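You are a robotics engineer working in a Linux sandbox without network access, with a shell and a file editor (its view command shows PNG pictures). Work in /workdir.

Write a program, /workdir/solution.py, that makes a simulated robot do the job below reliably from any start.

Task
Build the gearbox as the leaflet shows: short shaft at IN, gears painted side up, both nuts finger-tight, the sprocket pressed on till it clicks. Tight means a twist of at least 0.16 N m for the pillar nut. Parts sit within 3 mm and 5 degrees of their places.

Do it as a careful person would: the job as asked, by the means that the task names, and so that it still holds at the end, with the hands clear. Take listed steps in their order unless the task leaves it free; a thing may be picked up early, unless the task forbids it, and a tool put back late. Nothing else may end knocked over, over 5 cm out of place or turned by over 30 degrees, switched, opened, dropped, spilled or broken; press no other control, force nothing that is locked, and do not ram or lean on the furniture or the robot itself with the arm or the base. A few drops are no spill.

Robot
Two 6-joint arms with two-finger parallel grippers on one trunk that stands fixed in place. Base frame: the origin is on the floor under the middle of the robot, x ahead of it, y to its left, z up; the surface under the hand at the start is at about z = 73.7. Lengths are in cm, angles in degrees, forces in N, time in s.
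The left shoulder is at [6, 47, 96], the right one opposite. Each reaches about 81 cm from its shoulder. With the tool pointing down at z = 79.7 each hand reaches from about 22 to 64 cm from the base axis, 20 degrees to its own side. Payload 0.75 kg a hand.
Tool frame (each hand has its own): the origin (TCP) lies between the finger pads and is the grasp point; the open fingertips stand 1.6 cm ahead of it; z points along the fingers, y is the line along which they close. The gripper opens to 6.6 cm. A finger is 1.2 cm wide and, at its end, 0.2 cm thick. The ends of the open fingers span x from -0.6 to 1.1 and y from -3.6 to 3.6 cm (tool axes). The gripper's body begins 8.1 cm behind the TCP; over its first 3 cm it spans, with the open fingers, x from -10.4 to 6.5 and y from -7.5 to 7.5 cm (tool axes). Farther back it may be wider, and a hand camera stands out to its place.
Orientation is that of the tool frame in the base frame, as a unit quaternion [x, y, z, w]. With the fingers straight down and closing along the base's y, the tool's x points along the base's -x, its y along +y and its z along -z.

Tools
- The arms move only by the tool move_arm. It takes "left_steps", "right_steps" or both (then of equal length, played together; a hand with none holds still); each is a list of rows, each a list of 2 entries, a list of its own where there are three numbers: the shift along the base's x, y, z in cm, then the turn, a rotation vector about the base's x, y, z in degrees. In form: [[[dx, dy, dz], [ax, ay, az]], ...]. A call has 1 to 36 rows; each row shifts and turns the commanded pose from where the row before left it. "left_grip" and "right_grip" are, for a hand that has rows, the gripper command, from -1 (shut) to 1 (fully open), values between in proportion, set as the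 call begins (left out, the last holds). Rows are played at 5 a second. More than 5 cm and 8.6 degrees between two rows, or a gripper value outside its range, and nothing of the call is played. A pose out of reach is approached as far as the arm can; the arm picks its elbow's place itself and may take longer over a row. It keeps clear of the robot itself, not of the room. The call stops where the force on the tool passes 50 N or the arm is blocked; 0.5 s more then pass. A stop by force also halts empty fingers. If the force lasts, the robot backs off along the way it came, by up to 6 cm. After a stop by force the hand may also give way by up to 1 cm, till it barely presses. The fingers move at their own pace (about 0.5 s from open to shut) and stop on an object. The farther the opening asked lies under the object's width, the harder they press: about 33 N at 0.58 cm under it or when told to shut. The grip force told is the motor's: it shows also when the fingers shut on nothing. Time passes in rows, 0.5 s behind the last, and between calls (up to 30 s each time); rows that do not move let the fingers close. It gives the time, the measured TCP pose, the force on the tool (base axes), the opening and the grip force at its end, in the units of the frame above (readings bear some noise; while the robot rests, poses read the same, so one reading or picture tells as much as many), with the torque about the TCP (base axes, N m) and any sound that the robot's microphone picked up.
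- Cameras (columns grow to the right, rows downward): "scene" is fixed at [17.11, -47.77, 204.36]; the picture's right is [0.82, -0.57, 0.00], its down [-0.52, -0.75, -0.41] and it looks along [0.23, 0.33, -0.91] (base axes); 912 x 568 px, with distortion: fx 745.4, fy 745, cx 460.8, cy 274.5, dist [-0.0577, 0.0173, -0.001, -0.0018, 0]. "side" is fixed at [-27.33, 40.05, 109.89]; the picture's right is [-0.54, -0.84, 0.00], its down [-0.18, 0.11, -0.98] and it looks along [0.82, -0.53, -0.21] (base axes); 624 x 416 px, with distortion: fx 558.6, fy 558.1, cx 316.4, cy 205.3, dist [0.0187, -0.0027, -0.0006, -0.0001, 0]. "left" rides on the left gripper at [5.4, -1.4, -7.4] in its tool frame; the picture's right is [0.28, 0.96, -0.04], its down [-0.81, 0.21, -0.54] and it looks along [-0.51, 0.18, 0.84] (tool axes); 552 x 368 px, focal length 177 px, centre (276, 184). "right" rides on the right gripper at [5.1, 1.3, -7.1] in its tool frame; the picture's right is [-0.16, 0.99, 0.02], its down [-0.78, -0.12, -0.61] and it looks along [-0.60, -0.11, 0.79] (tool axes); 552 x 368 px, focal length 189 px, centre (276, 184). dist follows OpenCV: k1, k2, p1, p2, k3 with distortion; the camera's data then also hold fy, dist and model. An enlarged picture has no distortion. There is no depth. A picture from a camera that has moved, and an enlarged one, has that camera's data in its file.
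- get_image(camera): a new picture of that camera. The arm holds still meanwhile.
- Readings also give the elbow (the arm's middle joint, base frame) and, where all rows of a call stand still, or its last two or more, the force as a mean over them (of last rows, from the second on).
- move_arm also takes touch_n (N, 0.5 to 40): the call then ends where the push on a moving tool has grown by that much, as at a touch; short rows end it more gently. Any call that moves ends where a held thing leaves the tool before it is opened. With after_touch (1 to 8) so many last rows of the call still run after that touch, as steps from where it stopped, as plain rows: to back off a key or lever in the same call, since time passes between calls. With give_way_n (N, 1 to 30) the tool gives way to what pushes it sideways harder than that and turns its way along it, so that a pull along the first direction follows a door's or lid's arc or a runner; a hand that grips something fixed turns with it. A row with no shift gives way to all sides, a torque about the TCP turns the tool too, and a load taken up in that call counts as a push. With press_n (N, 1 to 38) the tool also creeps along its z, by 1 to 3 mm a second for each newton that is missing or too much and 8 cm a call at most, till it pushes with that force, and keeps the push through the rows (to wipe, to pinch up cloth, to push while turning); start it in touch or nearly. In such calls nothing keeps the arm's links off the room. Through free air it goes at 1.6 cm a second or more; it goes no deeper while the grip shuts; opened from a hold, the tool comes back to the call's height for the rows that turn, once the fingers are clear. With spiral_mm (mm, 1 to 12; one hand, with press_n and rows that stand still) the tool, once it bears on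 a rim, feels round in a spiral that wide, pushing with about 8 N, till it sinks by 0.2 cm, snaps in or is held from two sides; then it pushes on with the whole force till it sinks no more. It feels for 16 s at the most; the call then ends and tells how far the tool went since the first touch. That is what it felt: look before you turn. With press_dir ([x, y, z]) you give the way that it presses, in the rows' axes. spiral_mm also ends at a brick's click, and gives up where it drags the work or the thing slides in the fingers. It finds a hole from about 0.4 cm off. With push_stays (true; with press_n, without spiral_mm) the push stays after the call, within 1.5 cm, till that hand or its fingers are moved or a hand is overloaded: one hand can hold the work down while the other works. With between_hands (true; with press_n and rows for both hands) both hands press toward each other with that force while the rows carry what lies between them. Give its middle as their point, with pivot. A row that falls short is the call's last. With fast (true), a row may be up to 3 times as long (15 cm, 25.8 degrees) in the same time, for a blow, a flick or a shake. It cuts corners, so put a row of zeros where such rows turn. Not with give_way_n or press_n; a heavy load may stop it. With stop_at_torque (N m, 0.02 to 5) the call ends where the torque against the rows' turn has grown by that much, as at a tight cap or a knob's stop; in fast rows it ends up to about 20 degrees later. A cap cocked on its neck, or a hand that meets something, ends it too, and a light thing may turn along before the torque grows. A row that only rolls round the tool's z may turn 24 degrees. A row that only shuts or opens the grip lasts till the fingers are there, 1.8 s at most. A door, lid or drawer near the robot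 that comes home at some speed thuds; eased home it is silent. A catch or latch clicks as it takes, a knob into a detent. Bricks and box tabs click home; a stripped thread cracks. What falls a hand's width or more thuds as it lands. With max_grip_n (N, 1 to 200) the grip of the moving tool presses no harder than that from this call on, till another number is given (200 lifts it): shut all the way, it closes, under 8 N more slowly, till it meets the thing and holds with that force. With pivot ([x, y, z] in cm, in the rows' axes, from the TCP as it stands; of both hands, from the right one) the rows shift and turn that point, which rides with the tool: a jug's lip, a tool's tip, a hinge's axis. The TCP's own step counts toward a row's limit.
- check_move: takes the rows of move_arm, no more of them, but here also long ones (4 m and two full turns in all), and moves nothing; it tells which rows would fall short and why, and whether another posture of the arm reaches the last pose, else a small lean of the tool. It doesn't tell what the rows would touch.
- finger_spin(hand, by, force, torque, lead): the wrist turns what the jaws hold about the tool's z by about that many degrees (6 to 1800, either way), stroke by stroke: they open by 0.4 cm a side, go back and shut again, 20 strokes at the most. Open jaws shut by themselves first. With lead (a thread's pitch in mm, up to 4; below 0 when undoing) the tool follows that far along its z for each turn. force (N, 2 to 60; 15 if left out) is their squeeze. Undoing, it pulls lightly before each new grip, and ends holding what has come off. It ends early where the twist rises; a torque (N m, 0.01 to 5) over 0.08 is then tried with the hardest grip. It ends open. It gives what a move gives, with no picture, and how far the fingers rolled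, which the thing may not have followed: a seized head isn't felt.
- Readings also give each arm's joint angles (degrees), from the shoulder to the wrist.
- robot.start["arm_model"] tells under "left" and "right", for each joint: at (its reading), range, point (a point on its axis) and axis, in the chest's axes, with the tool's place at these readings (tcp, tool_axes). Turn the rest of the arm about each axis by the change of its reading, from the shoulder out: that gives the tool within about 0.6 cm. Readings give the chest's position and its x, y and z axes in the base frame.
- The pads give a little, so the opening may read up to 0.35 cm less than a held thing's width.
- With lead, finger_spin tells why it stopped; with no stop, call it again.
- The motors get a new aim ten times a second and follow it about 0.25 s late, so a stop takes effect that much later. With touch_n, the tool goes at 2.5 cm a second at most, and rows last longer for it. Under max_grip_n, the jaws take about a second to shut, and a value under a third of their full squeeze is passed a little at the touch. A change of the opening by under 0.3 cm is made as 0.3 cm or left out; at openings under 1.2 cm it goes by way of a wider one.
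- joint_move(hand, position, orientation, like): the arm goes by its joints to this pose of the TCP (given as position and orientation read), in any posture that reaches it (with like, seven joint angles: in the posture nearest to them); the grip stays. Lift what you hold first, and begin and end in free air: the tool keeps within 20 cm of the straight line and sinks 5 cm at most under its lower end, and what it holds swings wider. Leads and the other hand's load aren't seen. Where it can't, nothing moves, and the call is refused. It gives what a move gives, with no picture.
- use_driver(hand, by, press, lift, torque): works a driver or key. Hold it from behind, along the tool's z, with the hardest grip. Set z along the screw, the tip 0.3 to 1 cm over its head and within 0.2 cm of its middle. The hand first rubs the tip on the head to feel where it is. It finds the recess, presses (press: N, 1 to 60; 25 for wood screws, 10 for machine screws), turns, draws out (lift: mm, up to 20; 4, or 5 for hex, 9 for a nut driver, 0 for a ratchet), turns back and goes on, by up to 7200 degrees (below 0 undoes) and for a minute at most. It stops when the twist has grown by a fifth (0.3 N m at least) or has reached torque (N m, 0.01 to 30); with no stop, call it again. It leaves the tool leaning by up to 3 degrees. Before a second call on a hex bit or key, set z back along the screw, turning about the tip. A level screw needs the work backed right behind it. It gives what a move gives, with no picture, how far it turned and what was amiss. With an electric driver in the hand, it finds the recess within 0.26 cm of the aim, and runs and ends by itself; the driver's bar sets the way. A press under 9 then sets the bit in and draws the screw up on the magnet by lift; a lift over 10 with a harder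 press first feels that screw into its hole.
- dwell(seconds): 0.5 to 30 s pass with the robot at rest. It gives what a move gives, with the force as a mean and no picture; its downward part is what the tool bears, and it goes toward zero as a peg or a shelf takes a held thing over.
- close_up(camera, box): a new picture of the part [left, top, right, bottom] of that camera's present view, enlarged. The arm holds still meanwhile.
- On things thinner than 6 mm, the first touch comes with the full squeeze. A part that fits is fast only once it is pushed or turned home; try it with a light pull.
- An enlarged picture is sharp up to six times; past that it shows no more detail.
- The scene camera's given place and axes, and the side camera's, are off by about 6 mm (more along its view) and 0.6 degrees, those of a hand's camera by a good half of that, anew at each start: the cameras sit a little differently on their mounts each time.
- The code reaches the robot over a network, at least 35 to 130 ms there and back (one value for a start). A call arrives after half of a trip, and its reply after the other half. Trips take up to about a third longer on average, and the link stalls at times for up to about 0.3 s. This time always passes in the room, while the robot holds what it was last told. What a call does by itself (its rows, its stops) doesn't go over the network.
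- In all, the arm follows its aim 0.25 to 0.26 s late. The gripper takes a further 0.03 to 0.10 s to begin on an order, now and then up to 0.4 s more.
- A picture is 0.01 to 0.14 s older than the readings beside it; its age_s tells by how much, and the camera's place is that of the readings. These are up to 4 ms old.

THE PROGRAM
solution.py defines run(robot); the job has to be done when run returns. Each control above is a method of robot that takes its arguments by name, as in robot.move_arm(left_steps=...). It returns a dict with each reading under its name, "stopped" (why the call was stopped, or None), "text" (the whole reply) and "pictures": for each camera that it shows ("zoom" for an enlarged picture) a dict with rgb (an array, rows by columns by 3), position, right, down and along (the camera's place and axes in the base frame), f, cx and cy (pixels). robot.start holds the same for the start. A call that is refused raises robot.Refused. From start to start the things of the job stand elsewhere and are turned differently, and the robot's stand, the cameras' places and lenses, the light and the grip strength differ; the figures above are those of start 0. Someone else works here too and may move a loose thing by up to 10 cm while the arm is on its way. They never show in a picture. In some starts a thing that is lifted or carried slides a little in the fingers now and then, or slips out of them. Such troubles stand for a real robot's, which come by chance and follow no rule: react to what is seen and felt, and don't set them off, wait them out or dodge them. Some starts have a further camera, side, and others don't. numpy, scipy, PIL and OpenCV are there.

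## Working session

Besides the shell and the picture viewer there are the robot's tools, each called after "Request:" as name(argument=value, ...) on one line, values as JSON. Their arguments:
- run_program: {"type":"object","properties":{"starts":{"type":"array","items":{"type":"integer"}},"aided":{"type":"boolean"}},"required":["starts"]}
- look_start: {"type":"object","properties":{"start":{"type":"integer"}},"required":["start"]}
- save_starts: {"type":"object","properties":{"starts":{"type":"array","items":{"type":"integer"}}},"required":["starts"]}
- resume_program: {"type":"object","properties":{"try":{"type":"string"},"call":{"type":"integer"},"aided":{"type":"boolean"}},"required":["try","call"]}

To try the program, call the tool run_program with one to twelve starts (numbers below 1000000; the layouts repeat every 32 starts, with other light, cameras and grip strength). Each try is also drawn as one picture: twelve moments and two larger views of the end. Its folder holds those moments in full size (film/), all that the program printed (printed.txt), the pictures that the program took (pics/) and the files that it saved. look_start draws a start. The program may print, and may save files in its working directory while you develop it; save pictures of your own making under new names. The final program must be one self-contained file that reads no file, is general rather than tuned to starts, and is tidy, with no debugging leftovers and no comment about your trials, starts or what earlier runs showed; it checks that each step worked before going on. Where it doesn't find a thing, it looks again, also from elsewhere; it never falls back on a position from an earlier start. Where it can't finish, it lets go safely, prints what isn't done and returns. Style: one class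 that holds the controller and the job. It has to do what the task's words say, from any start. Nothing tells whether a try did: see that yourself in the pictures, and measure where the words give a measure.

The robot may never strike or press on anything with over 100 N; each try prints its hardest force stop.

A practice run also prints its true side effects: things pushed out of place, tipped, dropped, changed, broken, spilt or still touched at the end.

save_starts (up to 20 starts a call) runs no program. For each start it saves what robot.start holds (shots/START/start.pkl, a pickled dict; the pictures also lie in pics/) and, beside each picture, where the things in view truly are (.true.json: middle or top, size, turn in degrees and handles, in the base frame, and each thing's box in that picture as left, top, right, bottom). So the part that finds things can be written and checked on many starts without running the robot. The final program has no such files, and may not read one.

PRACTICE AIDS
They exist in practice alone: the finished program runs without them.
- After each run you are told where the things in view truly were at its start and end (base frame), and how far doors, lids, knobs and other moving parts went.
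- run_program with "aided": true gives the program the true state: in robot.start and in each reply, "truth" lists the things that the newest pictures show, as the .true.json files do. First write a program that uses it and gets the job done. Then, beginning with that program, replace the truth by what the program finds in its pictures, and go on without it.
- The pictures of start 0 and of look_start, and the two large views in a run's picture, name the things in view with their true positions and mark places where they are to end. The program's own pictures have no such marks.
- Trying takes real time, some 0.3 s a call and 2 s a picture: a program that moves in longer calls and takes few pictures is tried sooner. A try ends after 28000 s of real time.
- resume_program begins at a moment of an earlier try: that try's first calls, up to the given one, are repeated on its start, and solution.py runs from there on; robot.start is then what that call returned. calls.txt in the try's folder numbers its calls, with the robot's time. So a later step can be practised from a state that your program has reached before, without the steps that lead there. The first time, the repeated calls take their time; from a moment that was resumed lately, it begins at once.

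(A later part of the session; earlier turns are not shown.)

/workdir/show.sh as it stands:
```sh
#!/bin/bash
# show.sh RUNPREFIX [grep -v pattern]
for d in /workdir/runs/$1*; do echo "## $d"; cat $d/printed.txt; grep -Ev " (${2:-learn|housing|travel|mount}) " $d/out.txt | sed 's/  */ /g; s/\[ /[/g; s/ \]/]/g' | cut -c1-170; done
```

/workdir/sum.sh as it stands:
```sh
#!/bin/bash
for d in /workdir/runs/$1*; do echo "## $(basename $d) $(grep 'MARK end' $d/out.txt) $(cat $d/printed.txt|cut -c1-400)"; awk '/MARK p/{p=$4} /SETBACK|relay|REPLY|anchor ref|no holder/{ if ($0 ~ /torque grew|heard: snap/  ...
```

Request:
run_program(starts=[1,2,3,4,6,7,8,9,11,12,13,14], aided=true)

```text
start 1: the program ran to its end; ended at 1113 s after 622 calls; force stops 0; side effects: none; picture: runs/023_start1/film.png
truly, at the start (base frame, cm): short shaft middle [58.9, -5.4, 78.9], turned -103.0 degrees; long shaft middle [60.2, 0.0, 79.7], turned -103.0 degrees; small red gear middle [29.6, -34.4, 75.0], turned -79.0 degrees; large red gear middle [58.5, -15.9, 75.0], turned -126.0 degrees; large yellow gear middle [29.2, -23.4, 75.0], turned 9.0 degrees; small yellow gear middle [44.5, -34.3, 75.0], turned -21.0 degrees; small blue gear middle [51.4, -4.1, 75.0], turned -89.0 degrees; large blue gear middle [39.1, -19.8, 75.0], turned 12.0 degrees; ball bearing middle [45.3, 1.7, 74.9], turned -35.0 degrees; ball bearing middle [49.6, -41.6, 74.9], turned 169.0 degrees; bearing plate middle [34.1, -9.5, 74.9], turned -101.0 degrees; pillar nut middle [49.7, 5.6, 75.0], turned -33.0 degrees; pillar nut middle [33.3, 8.0, 75.0], turned -66.0 degrees; chain sprocket middle [56.5, -28.6, 75.0], turned -111.0 degrees; tappet bucket middle [34.5, -50.1, 75.5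], turned -161.0 degrees; oil pipe middle [25.0, -54.3, 77.8], turned -103.0 degrees
truly, at the end (base frame, cm): short shaft middle [49.0, -17.1, 79.5], turned -73.0 degrees; long shaft middle [48.0, -21.2, 80.2], turned -54.0 degrees; small red gear middle [49.0, -17.1, 78.4], turned -175.0 degrees; large red gear middle [48.1, -21.2, 78.4], turned -37.0 degrees; large yellow gear middle [49.0, -17.1, 79.8], turned -51.0 degrees; small yellow gear middle [48.1, -21.2, 79.8], turned -46.0 degrees; small blue gear middle [49.0, -17.1, 81.2], turned -3.0 degrees; large blue gear middle [48.1, -21.2, 81.2], turned 137.0 degrees; ball bearing middle [48.1, -21.2, 82.6], turned 61.0 degrees; ball bearing middle [49.0, -17.1, 82.7], turned 164.0 degrees; bearing plate middle [48.6, -19.1, 83.2], turned -103.0 degrees; pillar nut middle [46.9, -26.3, 84.4], turned 21.0 degrees; pillar nut middle [50.2, -12.0, 84.4], turned -49.0 degrees; chain sprocket middle [48.0, -21.2, 84.6], turned -82.0 degrees; tappet bucket middle [44.6, -59.9, 75.5], turned -158.0 degrees; tappet bucket middle [39.6, -57.3, 75.5], turned -64.0 degrees

start 2: the program ran to its end; ended at 1415 s after 755 calls; force stops 0; side effects: gear nut0 is still touched; picture: runs/023_start2/film.png
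truly, at the start (base frame, cm): short shaft middle [49.7, 33.7, 77.6], turned -80.0 degrees; long shaft middle [50.6, 28.5, 78.4], turned -80.0 degrees; small red gear middle [26.1, 31.2, 73.9], turned -24.0 degrees; large red gear middle [39.1, 2.8, 73.9], turned -129.0 degrees; large yellow gear middle [41.1, 27.3, 73.9], turned 151.0 degrees; small yellow gear middle [30.5, -12.6, 73.9], turned -47.0 degrees; small blue gear middle [39.5, 34.7, 73.9], turned 142.0 degrees; large blue gear middle [43.1, -3.8, 73.9], turned 14.0 degrees; ball bearing middle [58.4, -11.7, 73.8], turned -168.0 degrees; ball bearing middle [41.9, -10.8, 73.8], turned 133.0 degrees; bearing plate middle [28.4, 21.6, 73.8], turned 69.0 degrees; pillar nut middle [47.9, -14.9, 73.9], turned 54.0 degrees; pillar nut middle [55.2, 17.1, 73.9], turned -106.0 degrees; chain sprocket middle [52.9, -3.1, 73.9], turned -114.0 degrees; oil pipe middle [38.2, -29.8, 76.6], turned -80.0 degrees; tappet bucket middle [49.7, -19.4, 74.5], turned -22.0 degrees
truly, at the end (base frame, cm): short shaft middle [46.0, 13.6, 78.2], turned -72.0 degrees; long shaft middle [46.7, 9.7, 79.0], turned -82.0 degrees; small red gear middle [46.0, 13.7, 77.2], turned 104.0 degrees; large red gear middle [46.7, 9.7, 77.2], turned 139.0 degrees; large yellow gear middle [46.0, 13.7, 78.6], turned 158.0 degrees; small yellow gear middle [46.7, 9.8, 78.6], turned -37.0 degrees; small blue gear middle [46.0, 13.7, 79.9], turned 169.0 degrees; large blue gear middle [46.7, 9.7, 79.9], turned -38.0 degrees; ball bearing middle [46.7, 9.7, 81.2], turned -40.0 degrees; ball bearing middle [46.0, 13.7, 81.2], turned -62.0 degrees; bearing plate middle [46.3, 11.7, 81.8], turned 100.0 degrees; pillar nut middle [47.5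, 4.7, 83.5], turned -48.0 degrees; pillar nut middle [45.1, 18.6, 83.0], turned -21.0 degrees; chain sprocket middle [52.9, -3.1, 73.9], turned -114.0 degrees; tappet bucket middle [49.7, -19.4, 74.5], turned -22.0 degrees; gearbox leaflet middle [73.7, 15.3, 86.5], turned -88.0 degrees
Traceback (most recent call last):
  File "solution.py", line 1501, in run
    x.build(); x.call('get_image',camera='scene')
    ~~~~~~~^^
  File "solution.py", line 1439, in build
    self.install(todo[0])
    ~~~~~~~~~~~~^^^^^^^^^
  File "solution.py", line 1487, in install
    s.mark('p%d'%[p is part for p in s.parts].index(True)); super().install(part)
                                                            ~~~~~~~~~~~~~~~^^^^^^
  File "solution.py", line 1414, in install
    if self.secure(part):
       ~~~~~~~~~~~^^^^^^
  File "solution.py", line 1380, in secure
    twist, height = self.tighten(part), self.inspect(part)
                    ~~~~~~~~~~~~^^^^^^
  File "solution.py", line 1491, in tighten
    s.mark('t%d'%[p is nut for p in s.parts].index(True)); r=super().tighten(nut); s.say('TWIST',r); return r
                                                             ~~~~~~~~~~~~~~~^^^^^
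  File "solution.py", line 1293, in tighten
    stopped = swing(angle, end, gap, free=False, **({} if trials else {"stop_at_torque": 0.13}))
  File "solution.py", line 1278, in swing
    return self.play(arm, [self.solve(arm, stance(angle, height - LEAD * max(angle - start, 0))) for angle in angles], **options)
           ~~~~~~~~~^^^^^^^^^^^^^^^^^^^^^^^^^^^^^^^^^^^^^^^^^^^^^^^^^^^^^^^^^^^^^^^^^^^^^^^^^^^^^^^^^^^^^^^^^^^^^^^^^^^^^^^^^^^^^
  File "solution.py", line 582, in play
    arm.slack = np.clip(0.5 * arm.slack + (angles - previous) / 0.08, -1, 1)
                                           ~~~~~~~^~~~~~~~~~
TypeError: unsupported operand type(s) for -: 'NoneType' and 'float'

start 3: the program ran to its end; ended at 1615 s after 932 calls; force stops 0; side effects: none; picture: runs/023_start3/film.png
truly, at the start (base frame, cm): short shaft middle [58.4, 12.0, 78.3], turned -84.0 degrees; long shaft middle [57.8, 17.6, 79.1], turned -84.0 degrees; small red gear middle [43.7, -14.5, 74.4], turned -7.0 degrees; large red gear middle [37.6, 19.3, 74.4], turned -154.0 degrees; large yellow gear middle [43.6, -33.4, 74.4], turned 95.0 degrees; small yellow gear middle [42.6, -23.2, 74.4], turned 155.0 degrees; small blue gear middle [39.3, 10.8, 74.4], turned -152.0 degrees; large blue gear middle [63.5, -14.0, 74.4], turned -88.0 degrees; ball bearing middle [53.1, -28.4, 74.3], turned -156.0 degrees; ball bearing middle [44.5, 19.0, 74.3], turned 157.0 degrees; bearing plate middle [38.9, -1.8, 74.3], turned -107.0 degrees; pillar nut middle [58.0, -21.1, 74.4], turned -14.0 degrees; pillar nut middle [32.9, 9.6, 74.4], turned 15.0 degrees; chain sprocket middle [47.4, 13.1, 74.4], turned -20.0 degrees; orange plug lead middle [55.9, 49.4, 74.0]
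truly, at the end (base frame, cm): short shaft middle [53.0, -2.3, 78.9], turned -67.0 degrees; long shaft middle [53.5, -6.4, 79.7], turned -75.0 degrees; small red gear middle [53.0, -2.3, 77.9], turned -21.0 degrees; large red gear middle [53.4, -6.5, 77.9], turned -170.0 degrees; large yellow gear middle [53.0, -2.3, 79.3], turned 1.0 degrees; small yellow gear middle [53.5, -6.4, 79.3], turned 140.0 degrees; small blue gear middle [53.0, -2.3, 80.7], turned -118.0 degrees; large blue gear middle [53.5, -6.5, 80.7], turned -59.0 degrees; ball bearing middle [53.4, -6.4, 82.0], turned -38.0 degrees; ball bearing middle [53.0, -2.3, 82.0], turned -164.0 degrees; bearing plate middle [53.2, -4.3, 82.6], turned -84.0 degrees; pillar nut middle [54.0, -11.7, 83.9], turned -68.0 degrees; pillar nut middle [52.4, 3.0, 83.9], turned -7.0 degrees; chain sprocket middle [53.5, -6.4, 84.1], turned 10.0 degrees; tappet bucket middle [56.8, -48.5, 75.0], turned -24.0 degrees; orange plug lead middle [55.9, 49.4, 74.0]

start 4: the program ran to its end; ended at 792 s after 525 calls; force stops 0; side effects: gear nut1 is still touched; picture: runs/023_start4/film.png
truly, at the start (base frame, cm): short shaft middle [56.0, 12.3, 79.0], turned -95.0 degrees; long shaft middle [56.4, 17.7, 79.8], turned -95.0 degrees; small red gear middle [47.8, -29.3, 75.2], turned -111.0 degrees; large red gear middle [36.3, -6.8, 75.2], turned 52.0 degrees; large yellow gear middle [36.8, 17.1, 75.2], turned -125.0 degrees; small yellow gear middle [33.3, -20.4, 75.2], turned -98.0 degrees; small blue gear middle [55.5, -14.5, 75.2], turned -46.0 degrees; large blue gear middle [39.2, 10.3, 75.2], turned -116.0 degrees; ball bearing middle [30.4, 20.1, 75.2], turned 138.0 degrees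; ball bearing middle [43.9, 15.8, 75.2], turned -108.0 degrees; bearing plate middle [32.1, 5.4, 75.1], turned -96.0 degrees; pillar nut middle [43.5, -15.6, 75.2], turned 91.0 degrees; pillar nut middle [49.1, 9.8, 75.2], turned -152.0 degrees; chain sprocket middle [56.4, -5.9, 75.3], turned -169.0 degrees; tappet bucket middle [41.6, -34.3, 75.9], turned -39.0 degrees; oil pipe middle [29.6, -41.1, 77.9], turned -95.0 degrees
truly, at the end (base frame, cm): short shaft middle [47.9, -0.8, 79.6], turned -88.0 degrees; long shaft middle [47.6, -4.9, 80.4], turned -92.0 degrees; small red gear middle [47.9, -0.9, 78.6], turned -171.0 degrees; large red gear middle [47.6, -4.9, 78.6], turned 47.0 degrees; large yellow gear middle [47.9, -0.8, 80.0], turned -100.0 degrees; small yellow gear middle [47.6, -4.9, 80.0], turned -153.0 degrees; small blue gear middle [47.9, -0.9, 81.3], turned -51.0 degrees; large blue gear middle [47.6, -4.9, 81.3], turned -86.0 degrees; ball bearing middle [47.9, -0.8, 82.7], turned -154.0 degrees; ball bearing middle [47.6, -4.9, 82.6], turned -79.0 degrees; bearing plate middle [47.7, -2.8, 83.2], turned -95.0 degrees; pillar nut middle [43.5, -15.6, 75.2], turned 91.0 degrees; pillar nut middle [48.3, 4.2, 84.7], turned -155.0 degrees; chain sprocket middle [56.4, -5.9, 75.3], turned -169.0 degrees; tappet bucket middle [47.6, -44.4, 75.9], turned -110.0 degrees; gearbox leaflet middle [75.5, -8.2, 87.1], turned -82.0 degrees
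Traceback (most recent call last):
  File "solution.py", line 1501, in run
    x.build(); x.call('get_image',camera='scene')
    ~~~~~~~^^
  File "solution.py", line 1439, in build
    self.install(todo[0])
    ~~~~~~~~~~~~^^^^^^^^^
  File "solution.py", line 1487, in install
    s.mark('p%d'%[p is part for p in s.parts].index(True)); super().install(part)
                                                            ~~~~~~~~~~~~~~~^^^^^^
  File "solution.py", line 1414, in install
    if self.secure(part):
       ~~~~~~~~~~~^^^^^^
  File "solution.py", line 1380, in secure
    twist, height = self.tighten(part), self.inspect(part)
                    ~~~~~~~~~~~~^^^^^^
  File "solution.py", line 1491, in tighten
    s.mark('t%d'%[p is nut for p in s.parts].index(True)); r=super().tighten(nut); s.say('TWIST',r); return r
                                                             ~~~~~~~~~~~~~~~^^^^^
  File "solution.py", line 1293, in tighten
    stopped = swing(angle, end, gap, free=False, **({} if trials else {"stop_at_torque": 0.13}))
  File "solution.py", line 1278, in swing
    return self.play(arm, [self.solve(arm, stance(angle, height - LEAD * max(angle - start, 0))) for angle in angles], **options)
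           ~~~~~~~~~^^^^^^^^^^^^^^^^^^^^^^^^^^^^^^^^^^^^^^^^^^^^^^^^^^^^^^^^^^^^^^^^^^^^^^^^^^^^^^^^^^^^^^^^^^^^^^^^^^^^^^^^^^^^^
  File "solution.py", line 582, in play
    arm.slack = np.clip(0.5 * arm.slack + (angles - previous) / 0.08, -1, 1)
                                           ~~~~~~~^~~~~~~~~~
TypeError: unsupported operand type(s) for -: 'NoneType' and 'float'

start 6: the program ran to its end; ended at 966 s after 581 calls; force stops 0; side effects: none; picture: runs/023_start6/film.png
truly, at the start (base frame, cm): short shaft middle [52.3, 19.3, 79.3], turned -78.0 degrees; long shaft middle [51.3, 24.5, 80.1], turned -78.0 degrees; small red gear middle [38.7, 20.1, 75.6], turned 117.0 degrees; large red gear middle [55.4, -26.6, 75.6], turned -92.0 degrees; large yellow gear middle [61.6, -20.7, 75.6], turned 66.0 degrees; small yellow gear middle [33.6, 9.6, 75.6], turned 21.0 degrees; small blue gear middle [54.5, 13.2, 75.6], turned -99.0 degrees; large blue gear middle [53.0, -17.3, 75.6], turned -162.0 degrees; ball bearing middle [33.9, 26.8, 75.5], turned 108.0 degrees; ball bearing middle [43.2, -21.9, 75.5], turned 58.0 degrees; bearing plate middle [33.9, 2.0, 75.5], turned -10.0 degrees; pillar nut middle [40.3, -11.2, 75.6], turned -74.0 degrees; pillar nut middle [27.9, 19.9, 75.6], turned 153.0 degrees; chain sprocket middle [56.8, -10.6, 75.6], turned 87.0 degrees; oil pipe middle [42.0, -39.4, 78.2], turned -78.0 degrees; tappet bucket middle [47.0, -33.8, 76.3], turned -116.0 degrees
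truly, at the end (base frame, cm): short shaft middle [48.3, 4.4, 79.9], turned -78.0 degrees; long shaft middle [49.1, 0.4, 80.7], turned -67.0 degrees; small red gear middle [48.3, 4.3, 78.9], turned 162.0 degrees; large red gear middle [49.1, 0.4, 78.9], turned 28.0 degrees; large yellow gear middle [48.3, 4.4, 80.3], turned 156.0 degrees; small yellow gear middle [49.1, 0.4, 80.3], turned 71.0 degrees; small blue gear middle [48.3, 4.3, 81.6], turned 177.0 degrees; large blue gear middle [49.1, 0.4, 81.6], turned 173.0 degrees; ball bearing middle [48.3, 4.3, 82.9], turned 168.0 degrees; ball bearing middle [49.1, 0.4, 82.9], turned -22.0 degrees; bearing plate middle [33.9, 2.0, 75.5], turned -10.0 degrees; pillar nut middle [40.3, -11.2, 75.6], turned -74.0 degrees; pillar nut middle [27.9, 19.9, 75.6], turned 153.0 degrees; chain sprocket middle [56.8, -10.6, 75.6], turned 87.0 degrees; spark plug boot middle [50.9, 59.9, 75.8], turned -78.0 degrees; orange tower plug middle [50.0, 64.0, 75.7], turned -78.0 degrees
Stopped, as the fingers don't get down beside the plate. Not done: plate, nut, nut, sprocket.

start 7: the program ran to its end; ended at 707 s after 399 calls; force stops 0; side effects: none; picture: runs/023_start7/film.png
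truly, at the start (base frame, cm): short shaft middle [54.0, 19.5, 79.2], turned -89.0 degrees; long shaft middle [53.8, 25.0, 80.0], turned -89.0 degrees; small red gear middle [31.5, 27.1, 75.3], turned 23.0 degrees; large red gear middle [38.1, 22.8, 75.3], turned 37.0 degrees; large yellow gear middle [45.9, 23.6, 75.3], turned -111.0 degrees; small yellow gear middle [37.4, -12.9, 75.3], turned -32.0 degrees; small blue gear middle [30.3, 15.5, 75.3], turned -133.0 degrees; large blue gear middle [39.0, -6.9, 75.3], turned -96.0 degrees; ball bearing middle [55.4, -4.0, 75.2], turned -17.0 degrees; ball bearing middle [46.7, -19.4, 75.2], turned 119.0 degrees; bearing plate middle [32.9, 6.0, 75.2], turned -144.0 degrees; pillar nut middle [59.2, 27.4, 75.3], turned 131.0 degrees; pillar nut middle [30.7, -23.0, 75.3], turned -99.0 degrees; chain sprocket middle [49.9, -12.5, 75.3], turned 84.0 degrees; oil pipe middle [33.4, -36.3, 77.9], turned -89.0 degrees; tappet bucket middle [37.8, -33.1, 75.9], turned -56.0 degrees
truly, at the end (base frame, cm): short shaft middle [47.3, 5.7, 79.8], turned -89.0 degrees; long shaft middle [47.4, 1.5, 80.6], turned -94.0 degrees; small red gear middle [47.3, 5.7, 78.7], turned 69.0 degrees; large red gear middle [47.4, 1.5, 78.7], turned 102.0 degrees; large yellow gear middle [47.3, 5.7, 80.1], turned -106.0 degrees; small yellow gear middle [47.4, 1.5, 80.1], turned -52.0 degrees; small blue gear middle [47.4, 5.7, 81.5], turned -77.0 degrees; large blue gear middle [47.5, 1.5, 81.5], turned -11.0 degrees; ball bearing middle [55.4, -4.0, 75.2], turned -17.0 degrees; ball bearing middle [47.3, 5.7, 82.9], turned -121.0 degrees; bearing plate middle [32.9, 6.0, 75.2], turned -144.0 degrees; pillar nut middle [59.2, 27.4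, 75.3], turned 131.0 degrees; pillar nut middle [30.7, -23.0, 75.3], turned -99.0 degrees; chain sprocket middle [49.9, -12.5, 75.3], turned 84.0 degrees; oil pipe middle [33.4, -36.3, 77.9], turned -89.0 degrees; tappet bucket middle [37.8, -33.1, 75.9], turned -56.0 degrees
Stopped, as the bearing is out of reach. Not done: bearing, plate, nut, nut, sprocket.

start 8: the program ran to its end; ended at 1472 s after 1032 calls; force stops 0; side effects: none; picture: runs/023_start8/film.png
truly, at the start (base frame, cm): short shaft middle [61.9, 11.2, 78.3], turned -101.0 degrees; long shaft middle [60.9, 5.9, 79.1], turned -101.0 degrees; small red gear middle [48.1, 15.0, 74.6], turned 153.0 degrees; large red gear middle [41.4, -15.6, 74.6], turned -138.0 degrees; large yellow gear middle [34.3, -33.0, 74.6], turned -97.0 degrees; small yellow gear middle [43.3, -24.9, 74.6], turned -107.0 degrees; small blue gear middle [45.5, 10.1, 74.6], turned 174.0 degrees; large blue gear middle [47.1, -36.0, 74.6], turned -60.0 degrees; ball bearing middle [50.6, -46.4, 74.5], turned 145.0 degrees; ball bearing middle [55.2, 13.7, 74.5], turned -110.0 degrees; bearing plate middle [36.5, 7.4, 74.5], turned -114.0 degrees; pillar nut middle [51.6, 4.3, 74.6], turned -60.0 degrees; pillar nut middle [40.1, 21.4, 74.6], turned -88.0 degrees; chain sprocket middle [38.4, -22.0, 74.6], turned -80.0 degrees; gearbox leaflet middle [66.8, -22.7, 87.3], turned -104.0 degrees; oil pipe middle [28.8, -44.3, 77.4], turned -101.0 degrees
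truly, at the end (base frame, cm): short shaft middle [51.4, -6.3, 78.9], turned -82.0 degrees; long shaft middle [50.6, -10.2, 79.7], turned -106.0 degrees; small red gear middle [51.3, -6.3, 77.9], turned 92.0 degrees; large red gear middle [50.6, -10.3, 77.9], turned -24.0 degrees; large yellow gear middle [51.4, -6.3, 79.3], turned -173.0 degrees; small yellow gear middle [50.6, -10.2, 79.3], turned -137.0 degrees; small blue gear middle [51.4, -6.3, 80.6], turned -172.0 degrees; large blue gear middle [50.6, -10.2, 80.6], turned 99.0 degrees; ball bearing middle [51.4, -6.3, 81.9], turned 159.0 degrees; ball bearing middle [50.6, -10.3, 81.9], turned -174.0 degrees; bearing plate middle [51.0, -8.3, 82.5], turned -101.0 degrees; pillar nut middle [51.6, 4.3, 74.6], turned -60.0 degrees; pillar nut middle [39.7, 21.1, 74.6], turned -90.0 degrees; chain sprocket middle [38.4, -22.0, 74.6], turned -80.0 degrees; orange plug lead middle [67.9, 45.3, 74.2]; spark plug boot middle [79.4, 39.6, 74.8], turned -103.0 degrees
Stopped, as the nut won't start. Not done: nut, nut, sprocket.

start 9: the program ran to its end; ended at 968 s after 524 calls; force stops 0; side effects: none; picture: runs/023_start9/film.png
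truly, at the start (base frame, cm): short shaft middle [57.3, 17.7, 78.5], turned -97.0 degrees; long shaft middle [56.7, 12.5, 79.3], turned -97.0 degrees; small red gear middle [34.1, 20.9, 74.8], turned 55.0 degrees; large red gear middle [35.5, -18.7, 74.8], turned -30.0 degrees; large yellow gear middle [42.0, -29.1, 74.8], turned -121.0 degrees; small yellow gear middle [36.8, -7.0, 74.8], turned 102.0 degrees; small blue gear middle [40.4, 9.0, 74.8], turned 91.0 degrees; large blue gear middle [48.8, 11.5, 74.8], turned 99.0 degrees; ball bearing middle [58.4, -26.4, 74.8], turned -95.0 degrees; ball bearing middle [41.3, 3.8, 74.8], turned 79.0 degrees; bearing plate middle [57.7, -6.8, 74.8], turned 79.0 degrees; pillar nut middle [49.6, -15.4, 74.8], turned -49.0 degrees; pillar nut middle [29.7, 15.8, 74.8], turned 68.0 degrees; chain sprocket middle [45.0, -17.5, 74.9], turned 128.0 degrees; oil pipe middle [28.2, -39.9, 77.8], turned -97.0 degrees; tappet bucket middle [37.1, -40.3, 75.6], turned -117.0 degrees
truly, at the end (base frame, cm): short shaft middle [48.1, -0.5, 79.1], turned -131.0 degrees; long shaft middle [47.6, -4.4, 79.9], turned -104.0 degrees; small red gear middle [48.1, -0.5, 78.1], turned 95.0 degrees; large red gear middle [47.6, -4.3, 78.1], turned -82.0 degrees; large yellow gear middle [48.1, -0.5, 79.5], turned 134.0 degrees; small yellow gear middle [40.2, -6.7, 74.8], turned 94.0 degrees; small blue gear middle [40.4, 9.0, 74.8], turned 91.0 degrees; large blue gear middle [48.8, 11.5, 74.8], turned 99.0 degrees; ball bearing middle [58.4, -26.4, 74.8], turned -95.0 degrees; ball bearing middle [41.3, 3.8, 74.8], turned 79.0 degrees; bearing plate middle [57.7, -6.8, 74.8], turned 79.0 degrees; pillar nut middle [49.6, -15.4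, 74.8], turned -49.0 degrees; pillar nut middle [29.7, 15.8, 74.8], turned 68.0 degrees; chain sprocket middle [45.0, -17.5, 74.9], turned 128.0 degrees; orange plug lead middle [59.5, 45.5, 74.5]; tappet bucket middle [51.1, -39.7, 75.6], turned -117.0 degrees
Stopped, as the small yellow gear is nowhere to be seen. Not done: small yellow gear, small blue gear, large blue gear, bearing, bearing, plate, nut, nut, sprocket.

start 11: the program ran to its end; ended at 1304 s after 749 calls; force stops 0; side effects: none; picture: runs/023_start11/film.png
truly, at the start (base frame, cm): short shaft middle [46.1, 30.2, 78.8], turned -77.0 degrees; long shaft middle [47.3, 25.1, 79.5], turned -77.0 degrees; small red gear middle [32.4, 15.1, 75.1], turned -53.0 degrees; large red gear middle [34.5, -11.9, 75.1], turned 66.0 degrees; large yellow gear middle [35.4, 26.2, 75.1], turned -168.0 degrees; small yellow gear middle [42.2, 21.6, 75.1], turned 134.0 degrees; small blue gear middle [49.6, -5.5, 75.1], turned -129.0 degrees; large blue gear middle [27.9, -6.2, 75.1], turned 34.0 degrees; ball bearing middle [25.5, 27.2, 75.0], turned 171.0 degrees; ball bearing middle [50.0, -19.5, 75.0], turned -105.0 degrees; bearing plate middle [27.0, 10.6, 75.0], turned -67.0 degrees; pillar nut middle [42.9, -10.2, 75.1], turned -121.0 degrees; pillar nut middle [35.4, 7.0, 75.1], turned 44.0 degrees; chain sprocket middle [52.8, -10.7, 75.1], turned -7.0 degrees; tappet bucket middle [40.6, -27.6, 75.9], turned -39.0 degrees; oil pipe middle [38.1, -33.8, 77.5], turned -77.0 degrees
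truly, at the end (base frame, cm): short shaft middle [43.5, 10.0, 79.3], turned -116.0 degrees; long shaft middle [44.4, 6.2, 80.1], turned -84.0 degrees; small red gear middle [43.5, 10.0, 78.4], turned -22.0 degrees; large red gear middle [44.4, 6.2, 78.4], turned 51.0 degrees; large yellow gear middle [43.6, 10.0, 79.7], turned -113.0 degrees; small yellow gear middle [44.4, 6.2, 79.7], turned -166.0 degrees; small blue gear middle [43.5, 10.0, 81.0], turned -123.0 degrees; large blue gear middle [44.4, 6.2, 81.0], turned -14.0 degrees; ball bearing middle [43.5, 10.0, 82.3], turned -95.0 degrees; ball bearing middle [44.4, 6.1, 82.3], turned 5.0 degrees; bearing plate middle [44.0, 8.1, 82.8], turned 102.0 degrees; pillar nut middle [45.5, 1.3, 84.0], turned 33.0 degrees; pillar nut middle [42.4, 14.9, 84.0], turned 75.0 degrees; chain sprocket middle [44.4, 6.2, 84.2], turned 1.0 degrees; tappet bucket middle [51.7, -34.4, 75.9], turned -124.0 degrees; camshaft middle [41.4, -52.6, 77.7], turned -77.0 degrees

start 12: the program ran to its end; ended at 1181 s after 810 calls; force stops 3, the hardest at 50 N; side effects: gear nut1 was turned back after it was tightened; picture: runs/023_start12/film.png
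truly, at the start (base frame, cm): short shaft middle [47.4, 36.5, 78.2], turned -83.0 degrees; long shaft middle [48.1, 31.3, 78.9], turned -83.0 degrees; small red gear middle [26.2, 4.1, 74.5], turned -88.0 degrees; large red gear middle [33.5, 4.0, 74.5], turned -53.0 degrees; large yellow gear middle [36.0, -16.1, 74.5], turned -147.0 degrees; small yellow gear middle [29.4, -4.5, 74.5], turned -20.0 degrees; small blue gear middle [34.9, 12.1, 74.5], turned -102.0 degrees; large blue gear middle [31.9, 24.3, 74.5], turned 161.0 degrees; ball bearing middle [48.8, 23.9, 74.4], turned 34.0 degrees; ball bearing middle [53.7, -12.7, 74.4], turned -159.0 degrees; bearing plate middle [25.4, 25.3, 74.4], turned -91.0 degrees; pillar nut middle [50.3, -7.3, 74.5], turned -88.0 degrees; pillar nut middle [52.6, 7.7, 74.5], turned 65.0 degrees; chain sprocket middle [35.2, 36.5, 74.5], turned -129.0 degrees; oil pipe middle [33.5, -26.5, 77.1], turned -83.0 degrees; tappet bucket middle [46.0, -22.5, 75.2], turned -98.0 degrees
truly, at the end (base frame, cm): short shaft middle [42.9, 16.6, 78.7], turned -137.0 degrees; long shaft middle [43.4, 12.7, 79.5], turned -82.0 degrees; small red gear middle [42.9, 16.6, 77.8], turned 48.0 degrees; large red gear middle [43.5, 12.8, 77.8], turned -53.0 degrees; large yellow gear middle [42.9, 16.6, 79.1], turned -163.0 degrees; small yellow gear middle [43.4, 12.8, 79.1], turned 5.0 degrees; small blue gear middle [42.9, 16.7, 80.4], turned 139.0 degrees; large blue gear middle [43.5, 12.7, 80.4], turned -164.0 degrees; ball bearing middle [42.9, 16.6, 81.8], turned 46.0 degrees; ball bearing middle [43.4, 12.7, 81.7], turned -69.0 degrees; bearing plate middle [43.1, 14.7, 82.2], turned -82.0 degrees; pillar nut middle [25.9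, 1.0, 74.5], turned -37.0 degrees; pillar nut middle [42.3, 21.6, 84.2], turned 20.0 degrees; chain sprocket middle [35.2, 36.5, 74.5], turned -129.0 degrees; valve gear leaflet middle [76.3, -37.1, 86.8], turned -106.0 degrees; tappet bucket middle [51.1, -30.5, 75.2], turned -75.0 degrees
Stopped, as the nut won't start. Not done: nut, nut, sprocket.

start 13: the program ran to its end; ended at 899 s after 558 calls; force stops 0; side effects: gear nut1 is still touched; picture: runs/023_start13/film.png
truly, at the start (base frame, cm): short shaft middle [55.7, 8.2, 78.1], turned -96.0 degrees; long shaft middle [55.2, 2.7, 78.9], turned -96.0 degrees; small red gear middle [55.6, -40.2, 74.2], turned -18.0 degrees; large red gear middle [29.3, -26.7, 74.2], turned 147.0 degrees; large yellow gear middle [35.7, -18.7, 74.2], turned 34.0 degrees; small yellow gear middle [45.2, 13.3, 74.2], turned 139.0 degrees; small blue gear middle [58.9, -18.0, 74.2], turned 60.0 degrees; large blue gear middle [42.2, -26.8, 74.2], turned 60.0 degrees; ball bearing middle [47.6, -32.7, 74.2], turned -43.0 degrees; ball bearing middle [36.6, 16.1, 74.2], turned 61.0 degrees; bearing plate middle [29.5, -3.7, 74.1], turned -104.0 degrees; pillar nut middle [43.9, 4.9, 74.2], turned -144.0 degrees; pillar nut middle [33.4, 12.0, 74.2], turned 56.0 degrees; chain sprocket middle [55.2, -10.1, 74.3], turned -104.0 degrees; tappet bucket middle [40.2, -43.1, 74.8], turned -136.0 degrees; oil pipe middle [27.8, -50.2, 77.1], turned -96.0 degrees
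truly, at the end (base frame, cm): short shaft middle [46.8, -10.2, 78.7], turned -68.0 degrees; long shaft middle [46.4, -14.4, 79.5], turned -67.0 degrees; small red gear middle [46.8, -10.2, 77.7], turned -18.0 degrees; large red gear middle [46.4, -14.4, 77.7], turned 77.0 degrees; large yellow gear middle [46.8, -10.2, 79.1], turned 35.0 degrees; small yellow gear middle [46.4, -14.4, 79.1], turned 119.0 degrees; small blue gear middle [46.9, -10.2, 80.5], turned 95.0 degrees; large blue gear middle [46.4, -14.4, 80.5], turned 40.0 degrees; ball bearing middle [46.8, -10.2, 81.9], turned -63.0 degrees; ball bearing middle [46.4, -14.3, 81.9], turned 77.0 degrees; bearing plate middle [46.6, -12.3, 82.4], turned -95.0 degrees; pillar nut middle [43.9, 4.9, 74.2], turned -144.0 degrees; pillar nut middle [47.4, -5.0, 83.8], turned 100.0 degrees; chain sprocket middle [55.2, -10.1, 74.3], turned -104.0 degrees; gearbox leaflet middle [74.0, -11.6, 85.8], turned -103.0 degrees; orange tower plug middle [65.1, 46.4, 74.3], turned -81.0 degrees
Traceback (most recent call last):
  File "solution.py", line 1501, in run
    x.build(); x.call('get_image',camera='scene')
    ~~~~~~~^^
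  File "solution.py", line 1439, in build
    self.install(todo[0])
    ~~~~~~~~~~~~^^^^^^^^^
  File "solution.py", line 1487, in install
    s.mark('p%d'%[p is part for p in s.parts].index(True)); super().install(part)
                                                            ~~~~~~~~~~~~~~~^^^^^^
  File "solution.py", line 1414, in install
    if self.secure(part):
       ~~~~~~~~~~~^^^^^^
  File "solution.py", line 1380, in secure
    twist, height = self.tighten(part), self.inspect(part)
                    ~~~~~~~~~~~~^^^^^^
  File "solution.py", line 1491, in tighten
    s.mark('t%d'%[p is nut for p in s.parts].index(True)); r=super().tighten(nut); s.say('TWIST',r); return r
                                                             ~~~~~~~~~~~~~~~^^^^^
  File "solution.py", line 1293, in tighten
    stopped = swing(angle, end, gap, free=False, **({} if trials else {"stop_at_torque": 0.13}))
  File "solution.py", line 1278, in swing
    return self.play(arm, [self.solve(arm, stance(angle, height - LEAD * max(angle - start, 0))) for angle in angles], **options)
           ~~~~~~~~~^^^^^^^^^^^^^^^^^^^^^^^^^^^^^^^^^^^^^^^^^^^^^^^^^^^^^^^^^^^^^^^^^^^^^^^^^^^^^^^^^^^^^^^^^^^^^^^^^^^^^^^^^^^^^
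  File "solution.py", line 582, in play
    arm.slack = np.clip(0.5 * arm.slack + (angles - previous) / 0.08, -1, 1)
                                           ~~~~~~~^~~~~~~~~~
TypeError: unsupported operand type(s) for -: 'NoneType' and 'float'

start 14: the program ran to its end; ended at 1608 s after 1149 calls; force stops 0; side effects: valves leaflet was pushed out of place; picture: runs/023_start14/film.png
truly, at the start (base frame, cm): short shaft middle [63.6, 21.9, 78.7], turned -102.0 degrees; long shaft middle [62.4, 16.6, 79.5], turned -102.0 degrees; small red gear middle [52.6, 16.8, 74.9], turned -54.0 degrees; large red gear middle [44.7, -13.8, 74.9], turned 50.0 degrees; large yellow gear middle [49.7, -23.6, 74.9], turned -132.0 degrees; small yellow gear middle [59.2, -7.6, 74.9], turned -23.0 degrees; small blue gear middle [49.8, 25.0, 74.9], turned -107.0 degrees; large blue gear middle [30.6, -10.8, 74.9], turned 123.0 degrees; ball bearing middle [55.8, -30.1, 74.9], turned -77.0 degrees; ball bearing middle [42.3, -1.7, 74.9], turned -22.0 degrees; bearing plate middle [34.6, 6.3, 74.8], turned -108.0 degrees; pillar nut middle [36.3, 27.0, 74.9], turned 52.0 degrees; pillar nut middle [59.3, 4.7, 74.9], turned 33.0 degrees; chain sprocket middle [44.8, 10.1, 75.0], turned -118.0 degrees; oil pipe middle [29.2, -32.9, 77.7], turned -102.0 degrees; tappet bucket middle [38.3, -30.1, 75.6], turned -76.0 degrees
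truly, at the end (base frame, cm): short shaft middle [52.7, 4.6, 79.3], turned -136.0 degrees; long shaft middle [51.8, 0.6, 80.1], turned -110.0 degrees; small red gear middle [52.6, 4.6, 78.3], turned -64.0 degrees; large red gear middle [51.8, 0.6, 78.3], turned 3.0 degrees; large yellow gear middle [52.7, 4.6, 79.7], turned -38.0 degrees; small yellow gear middle [51.8, 0.6, 79.7], turned -6.0 degrees; small blue gear middle [52.7, 4.6, 81.0], turned -81.0 degrees; large blue gear middle [51.8, 0.6, 81.0], turned 54.0 degrees; ball bearing middle [51.8, 0.6, 82.3], turned -125.0 degrees; ball bearing middle [52.7, 4.6, 82.4], turned -25.0 degrees; bearing plate middle [52.2, 2.6, 82.9], turned -102.0 degrees; pillar nut middle [35.2, 26.3, 74.9], turned 68.0 degrees; pillar nut middle [59.3, 4.7, 74.9], turned 33.0 degrees; chain sprocket middle [44.8, 10.1, 75.0], turned -118.0 degrees; orange plug lead middle [65.6, 57.0, 74.6]; spark plug boot middle [78.5, 57.5, 75.1], turned -77.0 degrees
Stopped, as the nut won't start. Not done: nut, nut, sprocket.
```

```bash
cd /workdir; ./sum.sh 023 9 | grep -v '^ *File\|^    \|^Type'
```

```text
## 023_start1 622 p234 MARK end t=1112 
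   p9 328 p147 SETBACK the bearing is not where it was
## 023_start11 749 p250 MARK end t=1303 
   p7 266 p131 SETBACK the large blue gear is not where it was
## 023_start12 810 p332 MARK end t=1180 Stopped, as the nut won't start. Not done: nut, nut, sprocket.
   p2 127 p73 SETBACK the small red gear is not where it was
   p9 370 p179 relay right 17 [26.33  0.21 73.78]
   p11 537 p233 SETBACK the nut won't start
   p11 538 p233 REPLY stopped in row 5 (left hand): the force on the tool passed its limit at 50 N (the readings are from after the stop) []
   p11 539 p233 REPLY stopped in row 5 (left hand): the force on the tool passed its limit at 50 N (the readings are from after the stop) []
   p11 540 p233 REPLY stopped in row 5 (left hand): the held thing left the tool []
   p11 581 p259 relay right 24 [26.38  0.21 73.81]
   p11 677 p285 SETBACK the nut won't start
   p11 679 p285 REPLY stopped in row 8 (left hand): the force on the tool passed its limit at 50 N (the readings are from after the stop) []
## 023_start13 558 p205 MARK end t=898 Traceback (most recent call last):
   p5 202 p99 relay left 30 [36.09 -1.94 73.65]
## 023_start14 1149 p496 MARK end t=1608 Stopped, as the nut won't start. Not done: nut, nut, sprocket.
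   p6 248 p121 SETBACK the small blue gear is not where it was
   p10 443 p201 SETBACK a move is out of reach
   p10 479 p221 REPLY stopped in row 4 (left hand): the held thing left the tool []
   p10 516 p245 SETBACK a move is out of reach
   p11 630 p291 SETBACK the nut won't start
   p11 715 p325 SETBACK the nut won't start
   p11 799 p359 SETBACK the nut won't start
   p11 884 p393 SETBACK the nut won't start
   p11 967 p427 SETBACK the nut won't start
## 023_start2 755 p293 MARK end t=1414 Traceback (most recent call last):
   p8 326 p153 SETBACK the bearing is not where it was
   p8 360 p175 relay right 30 [29.04 -0.39 73.19]
   p9 431 p197 relay right 24 [29.04 -0.38 73.19]
   p9 481 p213 REPLY stopped in row 4 (left hand): the held thing left the tool []
   p12 669 p273 relay right 30 [29.03 -0.37 73.16]
## 023_start3 932 p268 MARK end t=1614 
   p3 179 p89 relay left 35 [ 35.45 -15.5   73.36]
   p4 238 p111 SETBACK the fingers missed the large yellow gear
   p12 731 p233 relay right 24 [33.86 -0.67 73.34]
## 023_start4 525 p201 MARK end t=792 Traceback (most recent call last):
## 023_start6 581 p285 MARK end t=966 Stopped, as the fingers don't get down beside the plate. Not done: plate, nut, nut, sprocket.
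   p10 389 p170 SETBACK the fingers don't get down beside the plate
   p10 422 p189 SETBACK the fingers don't get down beside the plate
   p10 453 p208 SETBACK the fingers don't get down beside the plate
   p10 484 p227 SETBACK the fingers don't get down beside the plate
   p10 515 p246 SETBACK the fingers don't get down beside the plate
   p10 546 p265 SETBACK the fingers don't get down beside the plate
   p10 577 p284 SETBACK the fingers don't get down beside the plate
## 023_start7 399 p226 MARK end t=546 Stopped, as the bearing is out of reach. Not done: bearing, plate, nut, nut, sprocket.
   p9 321 p153 SETBACK the bearing is out of reach
   p9 338 p165 SETBACK the bearing is out of reach
   p9 350 p177 SETBACK the bearing is out of reach
   p9 362 p189 SETBACK the bearing is out of reach
   p9 374 p201 SETBACK the bearing is out of reach
   p9 386 p213 SETBACK the bearing is out of reach
   p9 398 p225 SETBACK the bearing is out of reach
## 023_start8 1032 p432 MARK end t=1472 Stopped, as the nut won't start. Not done: nut, nut, sprocket.
   p2 132 p71 relay left 30 [32.07 -4.94 73.72]
   p9 362 p165 relay left 30 [31.99 -4.94 73.9 ]
   p11 503 p215 SETBACK the nut won't start
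   p11 593 p251 SETBACK the nut won't start
   p11 679 p287 SETBACK the nut won't start
   p11 765 p323 SETBACK the nut won't start
   p11 851 p359 SETBACK the nut won't start
   p11 937 p395 SETBACK the nut won't start
   p11 1024 p431 SETBACK the nut won't start
## 023_start9 524 p306 MARK end t=968 Stopped, as the small yellow gear is nowhere to be seen. Not done: small yellow gear, small blue gear, large blue gear, bearing, bearing, plate, nut, nut, sprocket.
   p3 168 p86 REPLY stopped in row 6 (right hand): the held thing left the tool []
   p5 264 p131 REPLY stopped in row 7 (right hand): the held thing left the tool []
   p5 306 p160 SETBACK the small yellow gear is nowhere to be seen
   p5 349 p189 SETBACK the small yellow gear is nowhere to be seen
   p5 392 p218 SETBACK the small yellow gear is nowhere to be seen
   p5 435 p247 SETBACK the small yellow gear is nowhere to be seen
   p5 478 p276 SETBACK the small yellow gear is nowhere to be seen
   p5 521 p305 SETBACK the small yellow gear is nowhere to be seen
```

```bash
cd /workdir && for s in 8 12 14; do ./show.sh 023_start$s | sed -n '/MARK p11/,/SETBACK/p' | grep -E "=====|gripped|hold|entered" | cut -c1-135 | head -12; done; echo; for d in runs/022* runs/023_start{1,2,3,4,11,13}; do echo $d $(sed -n '/MARK p11/,/MARK p13/p' $d/out.txt | grep -E "entered" | sed 's/  */ /g; s/\[ /[/g; s/.*entered//; s/TRUE.*y[-0-9]*//'); done
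```

```text
444 p195 ===== nut left 30 1.9
453 p199 gripped 1.18 1.43
456 p201 hold 0.61 0.63 122 [0. 0.01 0.03] [0. 0.04 0.04] [0.03 0.17 0.04] TRUE [0.3 0.3 -0.] y-89 t1
461 p203 hold 0.74 0.73 123 [-0. -0. 0.] [-0. 0.02 -0.05] [-0.09 0.13 -0.1] TRUE [0.4 0.3 0.] y-39 t0
464 p205 hold 0.76 0.77 123 [-0. -0. 0.] [-0. 0.02 -0.01] [-0.04 0.11 -0.04] TRUE [0.3 0.2 -0.] y-40 t0
466 p205 entered [0.04 0.02 -0.26] TRUE [0.3 0.2 -0.] y-39 t0
470 p207 hold 0.80 0.81 123 [0. -0. -0.] [-0.01 0.04 -0.09] [-0.13 0.19 -0.13] TRUE [0.4 0.2 0.] y-40 t1
473 p207 entered [0.04 0.03 -0.26] TRUE [0.3 0.2 -0.] y-39 t0
477 p209 hold 0.80 0.81 123 [-0. 0. 0.01] [-0.01 0.04 -0.11] [-0.14 0.17 -0.14] TRUE [0.3 0.2 -0.] y-40 t0
481 p209 entered [0.07 -0.11 0.04] TRUE [0.4 0.2 -0.] y-40 t0
485 p211 hold 0.80 0.79 123 [0. 0. -0.] [-0. -0.01 -0.05] [-0.07 -0.02 -0.07] TRUE [0.3 0.2 0.1] y-40 t0
488 p211 entered [0.09 -0.19 -0.25] TRUE [0.3 0.2 -0.] y-40 t0
468 p213 ===== nut left 30 2.5
477 p217 gripped 1.23 1.40
480 p219 hold 0.79 0.80 106 [0.08 -0.01 0.05] [0.01 0.01 0.17] [0.21 0.04 0.22] TRUE [-0.4 0.1 0.] y64 t0
485 p221 hold 0.72 0.74 103 [-0.02 -0.01 0.03] [0. -0.03 0.07] [0.01 -0.35 0.01] TRUE [-0.5 0.2 -0.1] y49 t0
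488 p223 hold 0.76 0.76 102 [0.01 -0. -0.03] [0.01 0.03 0.1] [0.11 0.13 0.12] TRUE [-0.4 0.2 -0.1] y49 t0
490 p223 entered [0.02 0.01 -0.26] TRUE [-0.5 0.2 0.] y47 t0
494 p225 hold 0.75 0.76 102 [0. -0. -0.01] [0.01 0.04 0.17] [-0.04 0.61 -0.04] TRUE [-0.5 0.2 -0.] y47 t1
496 p225 entered [0.02 0.02 -0.25] TRUE [-0.4 0.2 0.] y45 t0
500 p227 hold 0.78 0.76 99 [0.04 -0.03 -0.11] [0. 0.02 0.05] [-0.01 0.99 -0.02] TRUE [-0.4 0.2 -0.1] y45 t0
506 p227 entered [0.1 0.2 -0.12] TRUE [-0.4 0.2 -0.1] y42 t0
510 p229 hold 0.77 0.76 101 [-0.03 0. 0.02] [-0. -0. -0.04] [-0.34 0.74 -0.36] TRUE [-0.4 0.2 -0.1] y40 t0
516 p229 entered [-0.06 -0.2 -0.14] TRUE [-0.5 0.2 -0.1] y39 t0
563 p271 ===== nut left 30 1.4
573 p275 gripped 1.32 1.46
576 p277 hold 0.85 0.87 126 [-0.05 0. 0.] [-0. 0.02 -0.07] [-0.14 0.16 -0.14] TRUE [0.3 -0.4 0.2] y52 t0
581 p279 hold 0.75 0.80 126 [-0.01 0. 0.02] [-0.01 0.01 -0.07] [-0.14 0.05 -0.14] TRUE [0.2 -0.4 0.1] y112 t0
584 p281 hold 0.87 0.87 126 [0.01 -0. -0.02] [-0. 0.01 -0.02] [-0.08 0.06 -0.08] TRUE [0.1 -0.4 0.1] y112 t0
587 p281 entered [0.03 0.04 -0.27] TRUE [0.2 -0.5 0.2] y115 t0
591 p283 hold 0.80 0.79 114 [0.14 0. 0.05] [-0.01 -0.05 -0.18] [-0.06 -0.46 -0.06] TRUE [0.1 -0.5 0.2] y132 t1
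595 p283 entered [0.05 0.05 -0.21] TRUE [0.2 -0.5 0.1] y132 t0
599 p285 hold 0.76 0.74 121 [0.01 -0. 0.09] [0.01 0.05 0.11] [-0.29 0.86 -0.28] TRUE [0.2 -0.5 0.1] y132 t1
604 p285 entered [0.07 -0.05 0.04] TRUE [0.1 -0.5 0.2] y132 t1
608 p287 hold 0.77 0.80 118 [-0. 0. 0.] [0.01 0.05 0.16] [-0.29 0.81 -0.27] TRUE [0.1 -0.5 0.1] y132 t1
611 p287 entered [0.09 -0.15 -0.27] TRUE [0.2 -0.5 0.2] y132 t0

runs/022_start0 [-0.03 0.03 -0.47] t0 [-0.09 -0.16 -0.5 ] t0
runs/022_start10 [0.03 0.03 -0.48] t0 [0.04 -0.02 -0.45] t0
runs/022_start14
runs/022_start5 [-0.01 0.07 -0.5 ] t0 [-0.01 0.03 -0.52] t0
runs/023_start1 [-0.03 -0.13 -0.48] t0 [-0.01 0.02 -0.52] t0
runs/023_start2 [0.03 0.04 -0.43] t0 [0. 0.06 -0.41] t0
runs/023_start3 [0.02 0.03 -0.34] t0 [0.01 -0.08 -0.36] t0
runs/023_start4 [-0.01 0.02 -0.42] t0
runs/023_start11 [-0.02 0.03 -0.48] t0 [0.01 0.05 -0.44] t0
runs/023_start13 [-0.01 0.06 -0.56] t0
```

```bash
cd /workdir && ./show.sh 023_start3 | sed -n '/MARK p11/,/MARK p12/p' | grep -E "stuck|entered|push|seen|strokes|True|TWIST" | cut -c1-135; for s in 2 4 13; do ./show.sh 023_start$s | grep -E "strokes|stroke|swung" | tail -n 60 | awk '/strokes/{print} {a[NR]=$0} END{for(i=NR-5;i<=NR;i++)print a[i]}' | cut -c1-120; done;  ./show.sh 023_start12 | sed -n '/^52[0-9] /,/^540/p' | cut -c1-120 | head -12
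```

```text
507 p227 stuck [0.01 0.02 -0.34]
508 p227 entered [0.02 0.03 -0.34] TRUE [-0.2 0.3 0.3] y77 t0
509 p227 push 2 [0.03 0.04 0.84] [9.4, -5.1, 1.8] 1.21 TRUE [-0.2 0.3 0.3] y76 t0
515 p229 seen nut 0.80 96 [0.01 0.03 0.78] TRUE [-0.2 0.3 0.4] y77 t0
515 p229 strokes left -26 60.00 0.78
722 p231 swung 28 True [0.04 -0.03 0.07] 1.21 -0.20 32.90 TRUE [-0.2 0.3 0.4] y1 t0
727 p231 TWIST 0.25
731 p233 seen nut 0.97 96 [0.06 0.01 -0.04] TRUE [-0.3 0.3 0.4] y-7 t0
601 p269 strokes left 0 300 0.69
719 p291 strokes left -12 120.00 0.72
746 p293 swung 120 False [-0.03 -0.07 -0.05] 1.18 0.08 30.80 TRUE [0. 0.2 0.6] y96 t0
747 p293 swung 128 False [-0.04 -0.06 -0.06] 1.18 0.13 31.20 TRUE [0. 0.2 0.6] y88 t0
748 p293 swung 136 False [-0.05 -0.06 -0.06] 1.18 0.12 30.90 TRUE [0. 0.2 0.6] y80 t0
749 p293 swung 144 False [-0.07 -0.06 -0.06] 1.18 0.08 31.00 TRUE [0. 0.2 0.6] y72 t0
754 p293 stroke 0.54 [0.12 -0.01 0.11] 1.18 TRUE [0. 0.2 0.6] y72 t0
755 p293 swung 120 False [-0.05 -0.09 0.05] 1.18 0.09 30.30 TRUE [0. 0.2 0.6] y-48 t0
473 p199 strokes left -19 120.00 0.71
514 p201 swung 120 False [-0.02 -0.01 -0.01] 1.15 0.08 32.40 TRUE [0.3 0.3 0.4] y93 t0
518 p201 stroke 0.41 [-0.01 -0.02 -0.04] 1.15 TRUE [0.3 0.3 0.4] y93 t0
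519 p201 swung 120 False [0. -0.02 0.] 1.15 0.09 32.10 TRUE [0.3 0.3 0.3] y-27 t0
523 p201 stroke 0.37 [0.05 -0.03 -0.03] 1.17 TRUE [0.3 0.3 0.3] y-27 t0
524 p201 swung 120 False [-0.03 -0.07 0.] 1.17 0.06 32.40 TRUE [0.3 0.3 0.3] y-147 t0
525 p201 swung 128 False [-0.04 -0.08 0.01] 1.17 0.03 31.70 TRUE [0.3 0.3 0.3] y-155 t0
468 p197 strokes right -12 120.00 0.57
490 p203 strokes right -12 120.00 0.60
549 p205 swung 120 False [0.13 -0.1 -0.02] 1.22 0.10 33.00 TRUE [0.1 -0.3 0.1] y-116 t0
550 p205 swung 128 False [0.12 -0.11 -0.03] 1.22 0.12 33.20 TRUE [0.1 -0.3 0.1] y-124 t0
551 p205 swung 136 False [0.11 -0.12 -0.03] 1.22 0.11 33.20 TRUE [0.1 -0.3 0.1] y-132 t0
552 p205 swung 144 False [0.09 -0.14 -0.04] 1.22 0.10 33.30 TRUE [0.1 -0.3 0.1] y-140 t0
557 p205 stroke 0.21 [0.06 0.05 -0.05] 1.22 TRUE [0.1 -0.3 0.1] y-140 t0
558 p205 swung 120 False [0.05 -0.1 -0.05] 1.22 0.09 32.70 TRUE [0.1 -0.3 0.] y100 t0
520 p231 hold 0.71 0.80 92 [-0.04 0.02 0.09] [-0.63 0.78 -0.65] [-0.63 0.78 -0.65] TRUE [-0.4 0.2 -0.] y39 t0
524 p231 lined [-0.21 0.08 -0.22] [0.4 0.63 0.05]
525 p231 stuck [-0.18 0.09 -0.2]
526 p231 entered [-0.19 0.08 -0.21] TRUE [-0.5 0.2 -0.] y38 t0
530 p233 hold 0.83 0.83 92 [0.01 -0.01 -0.02] [-0.01 -0.01 -0.08] [-0.12 0.08 -0.12] TRUE [-0.4 0.2 -0.1] y39 t0
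534 p233 lined [0.17 -0.07 -0.14] [-0.01 0.02 0.5]
535 p233 stuck [0.21 -0.08 -0.14]
536 p233 entered [0.21 -0.07 -0.15] TRUE [-0.4 0.2 -0.1] y38 t0
537 p233 SETBACK the nut won't start
537 p233 MARK safe537 t=779
538 p233 REPLY stopped in row 5 (left hand): the force on the tool passed its limit at 50 N (the readings are from after
538 p233 SETBACK stopped in row 5 (left hand): the force on the tool passed its limit at 50 N (the readings are from aft
```

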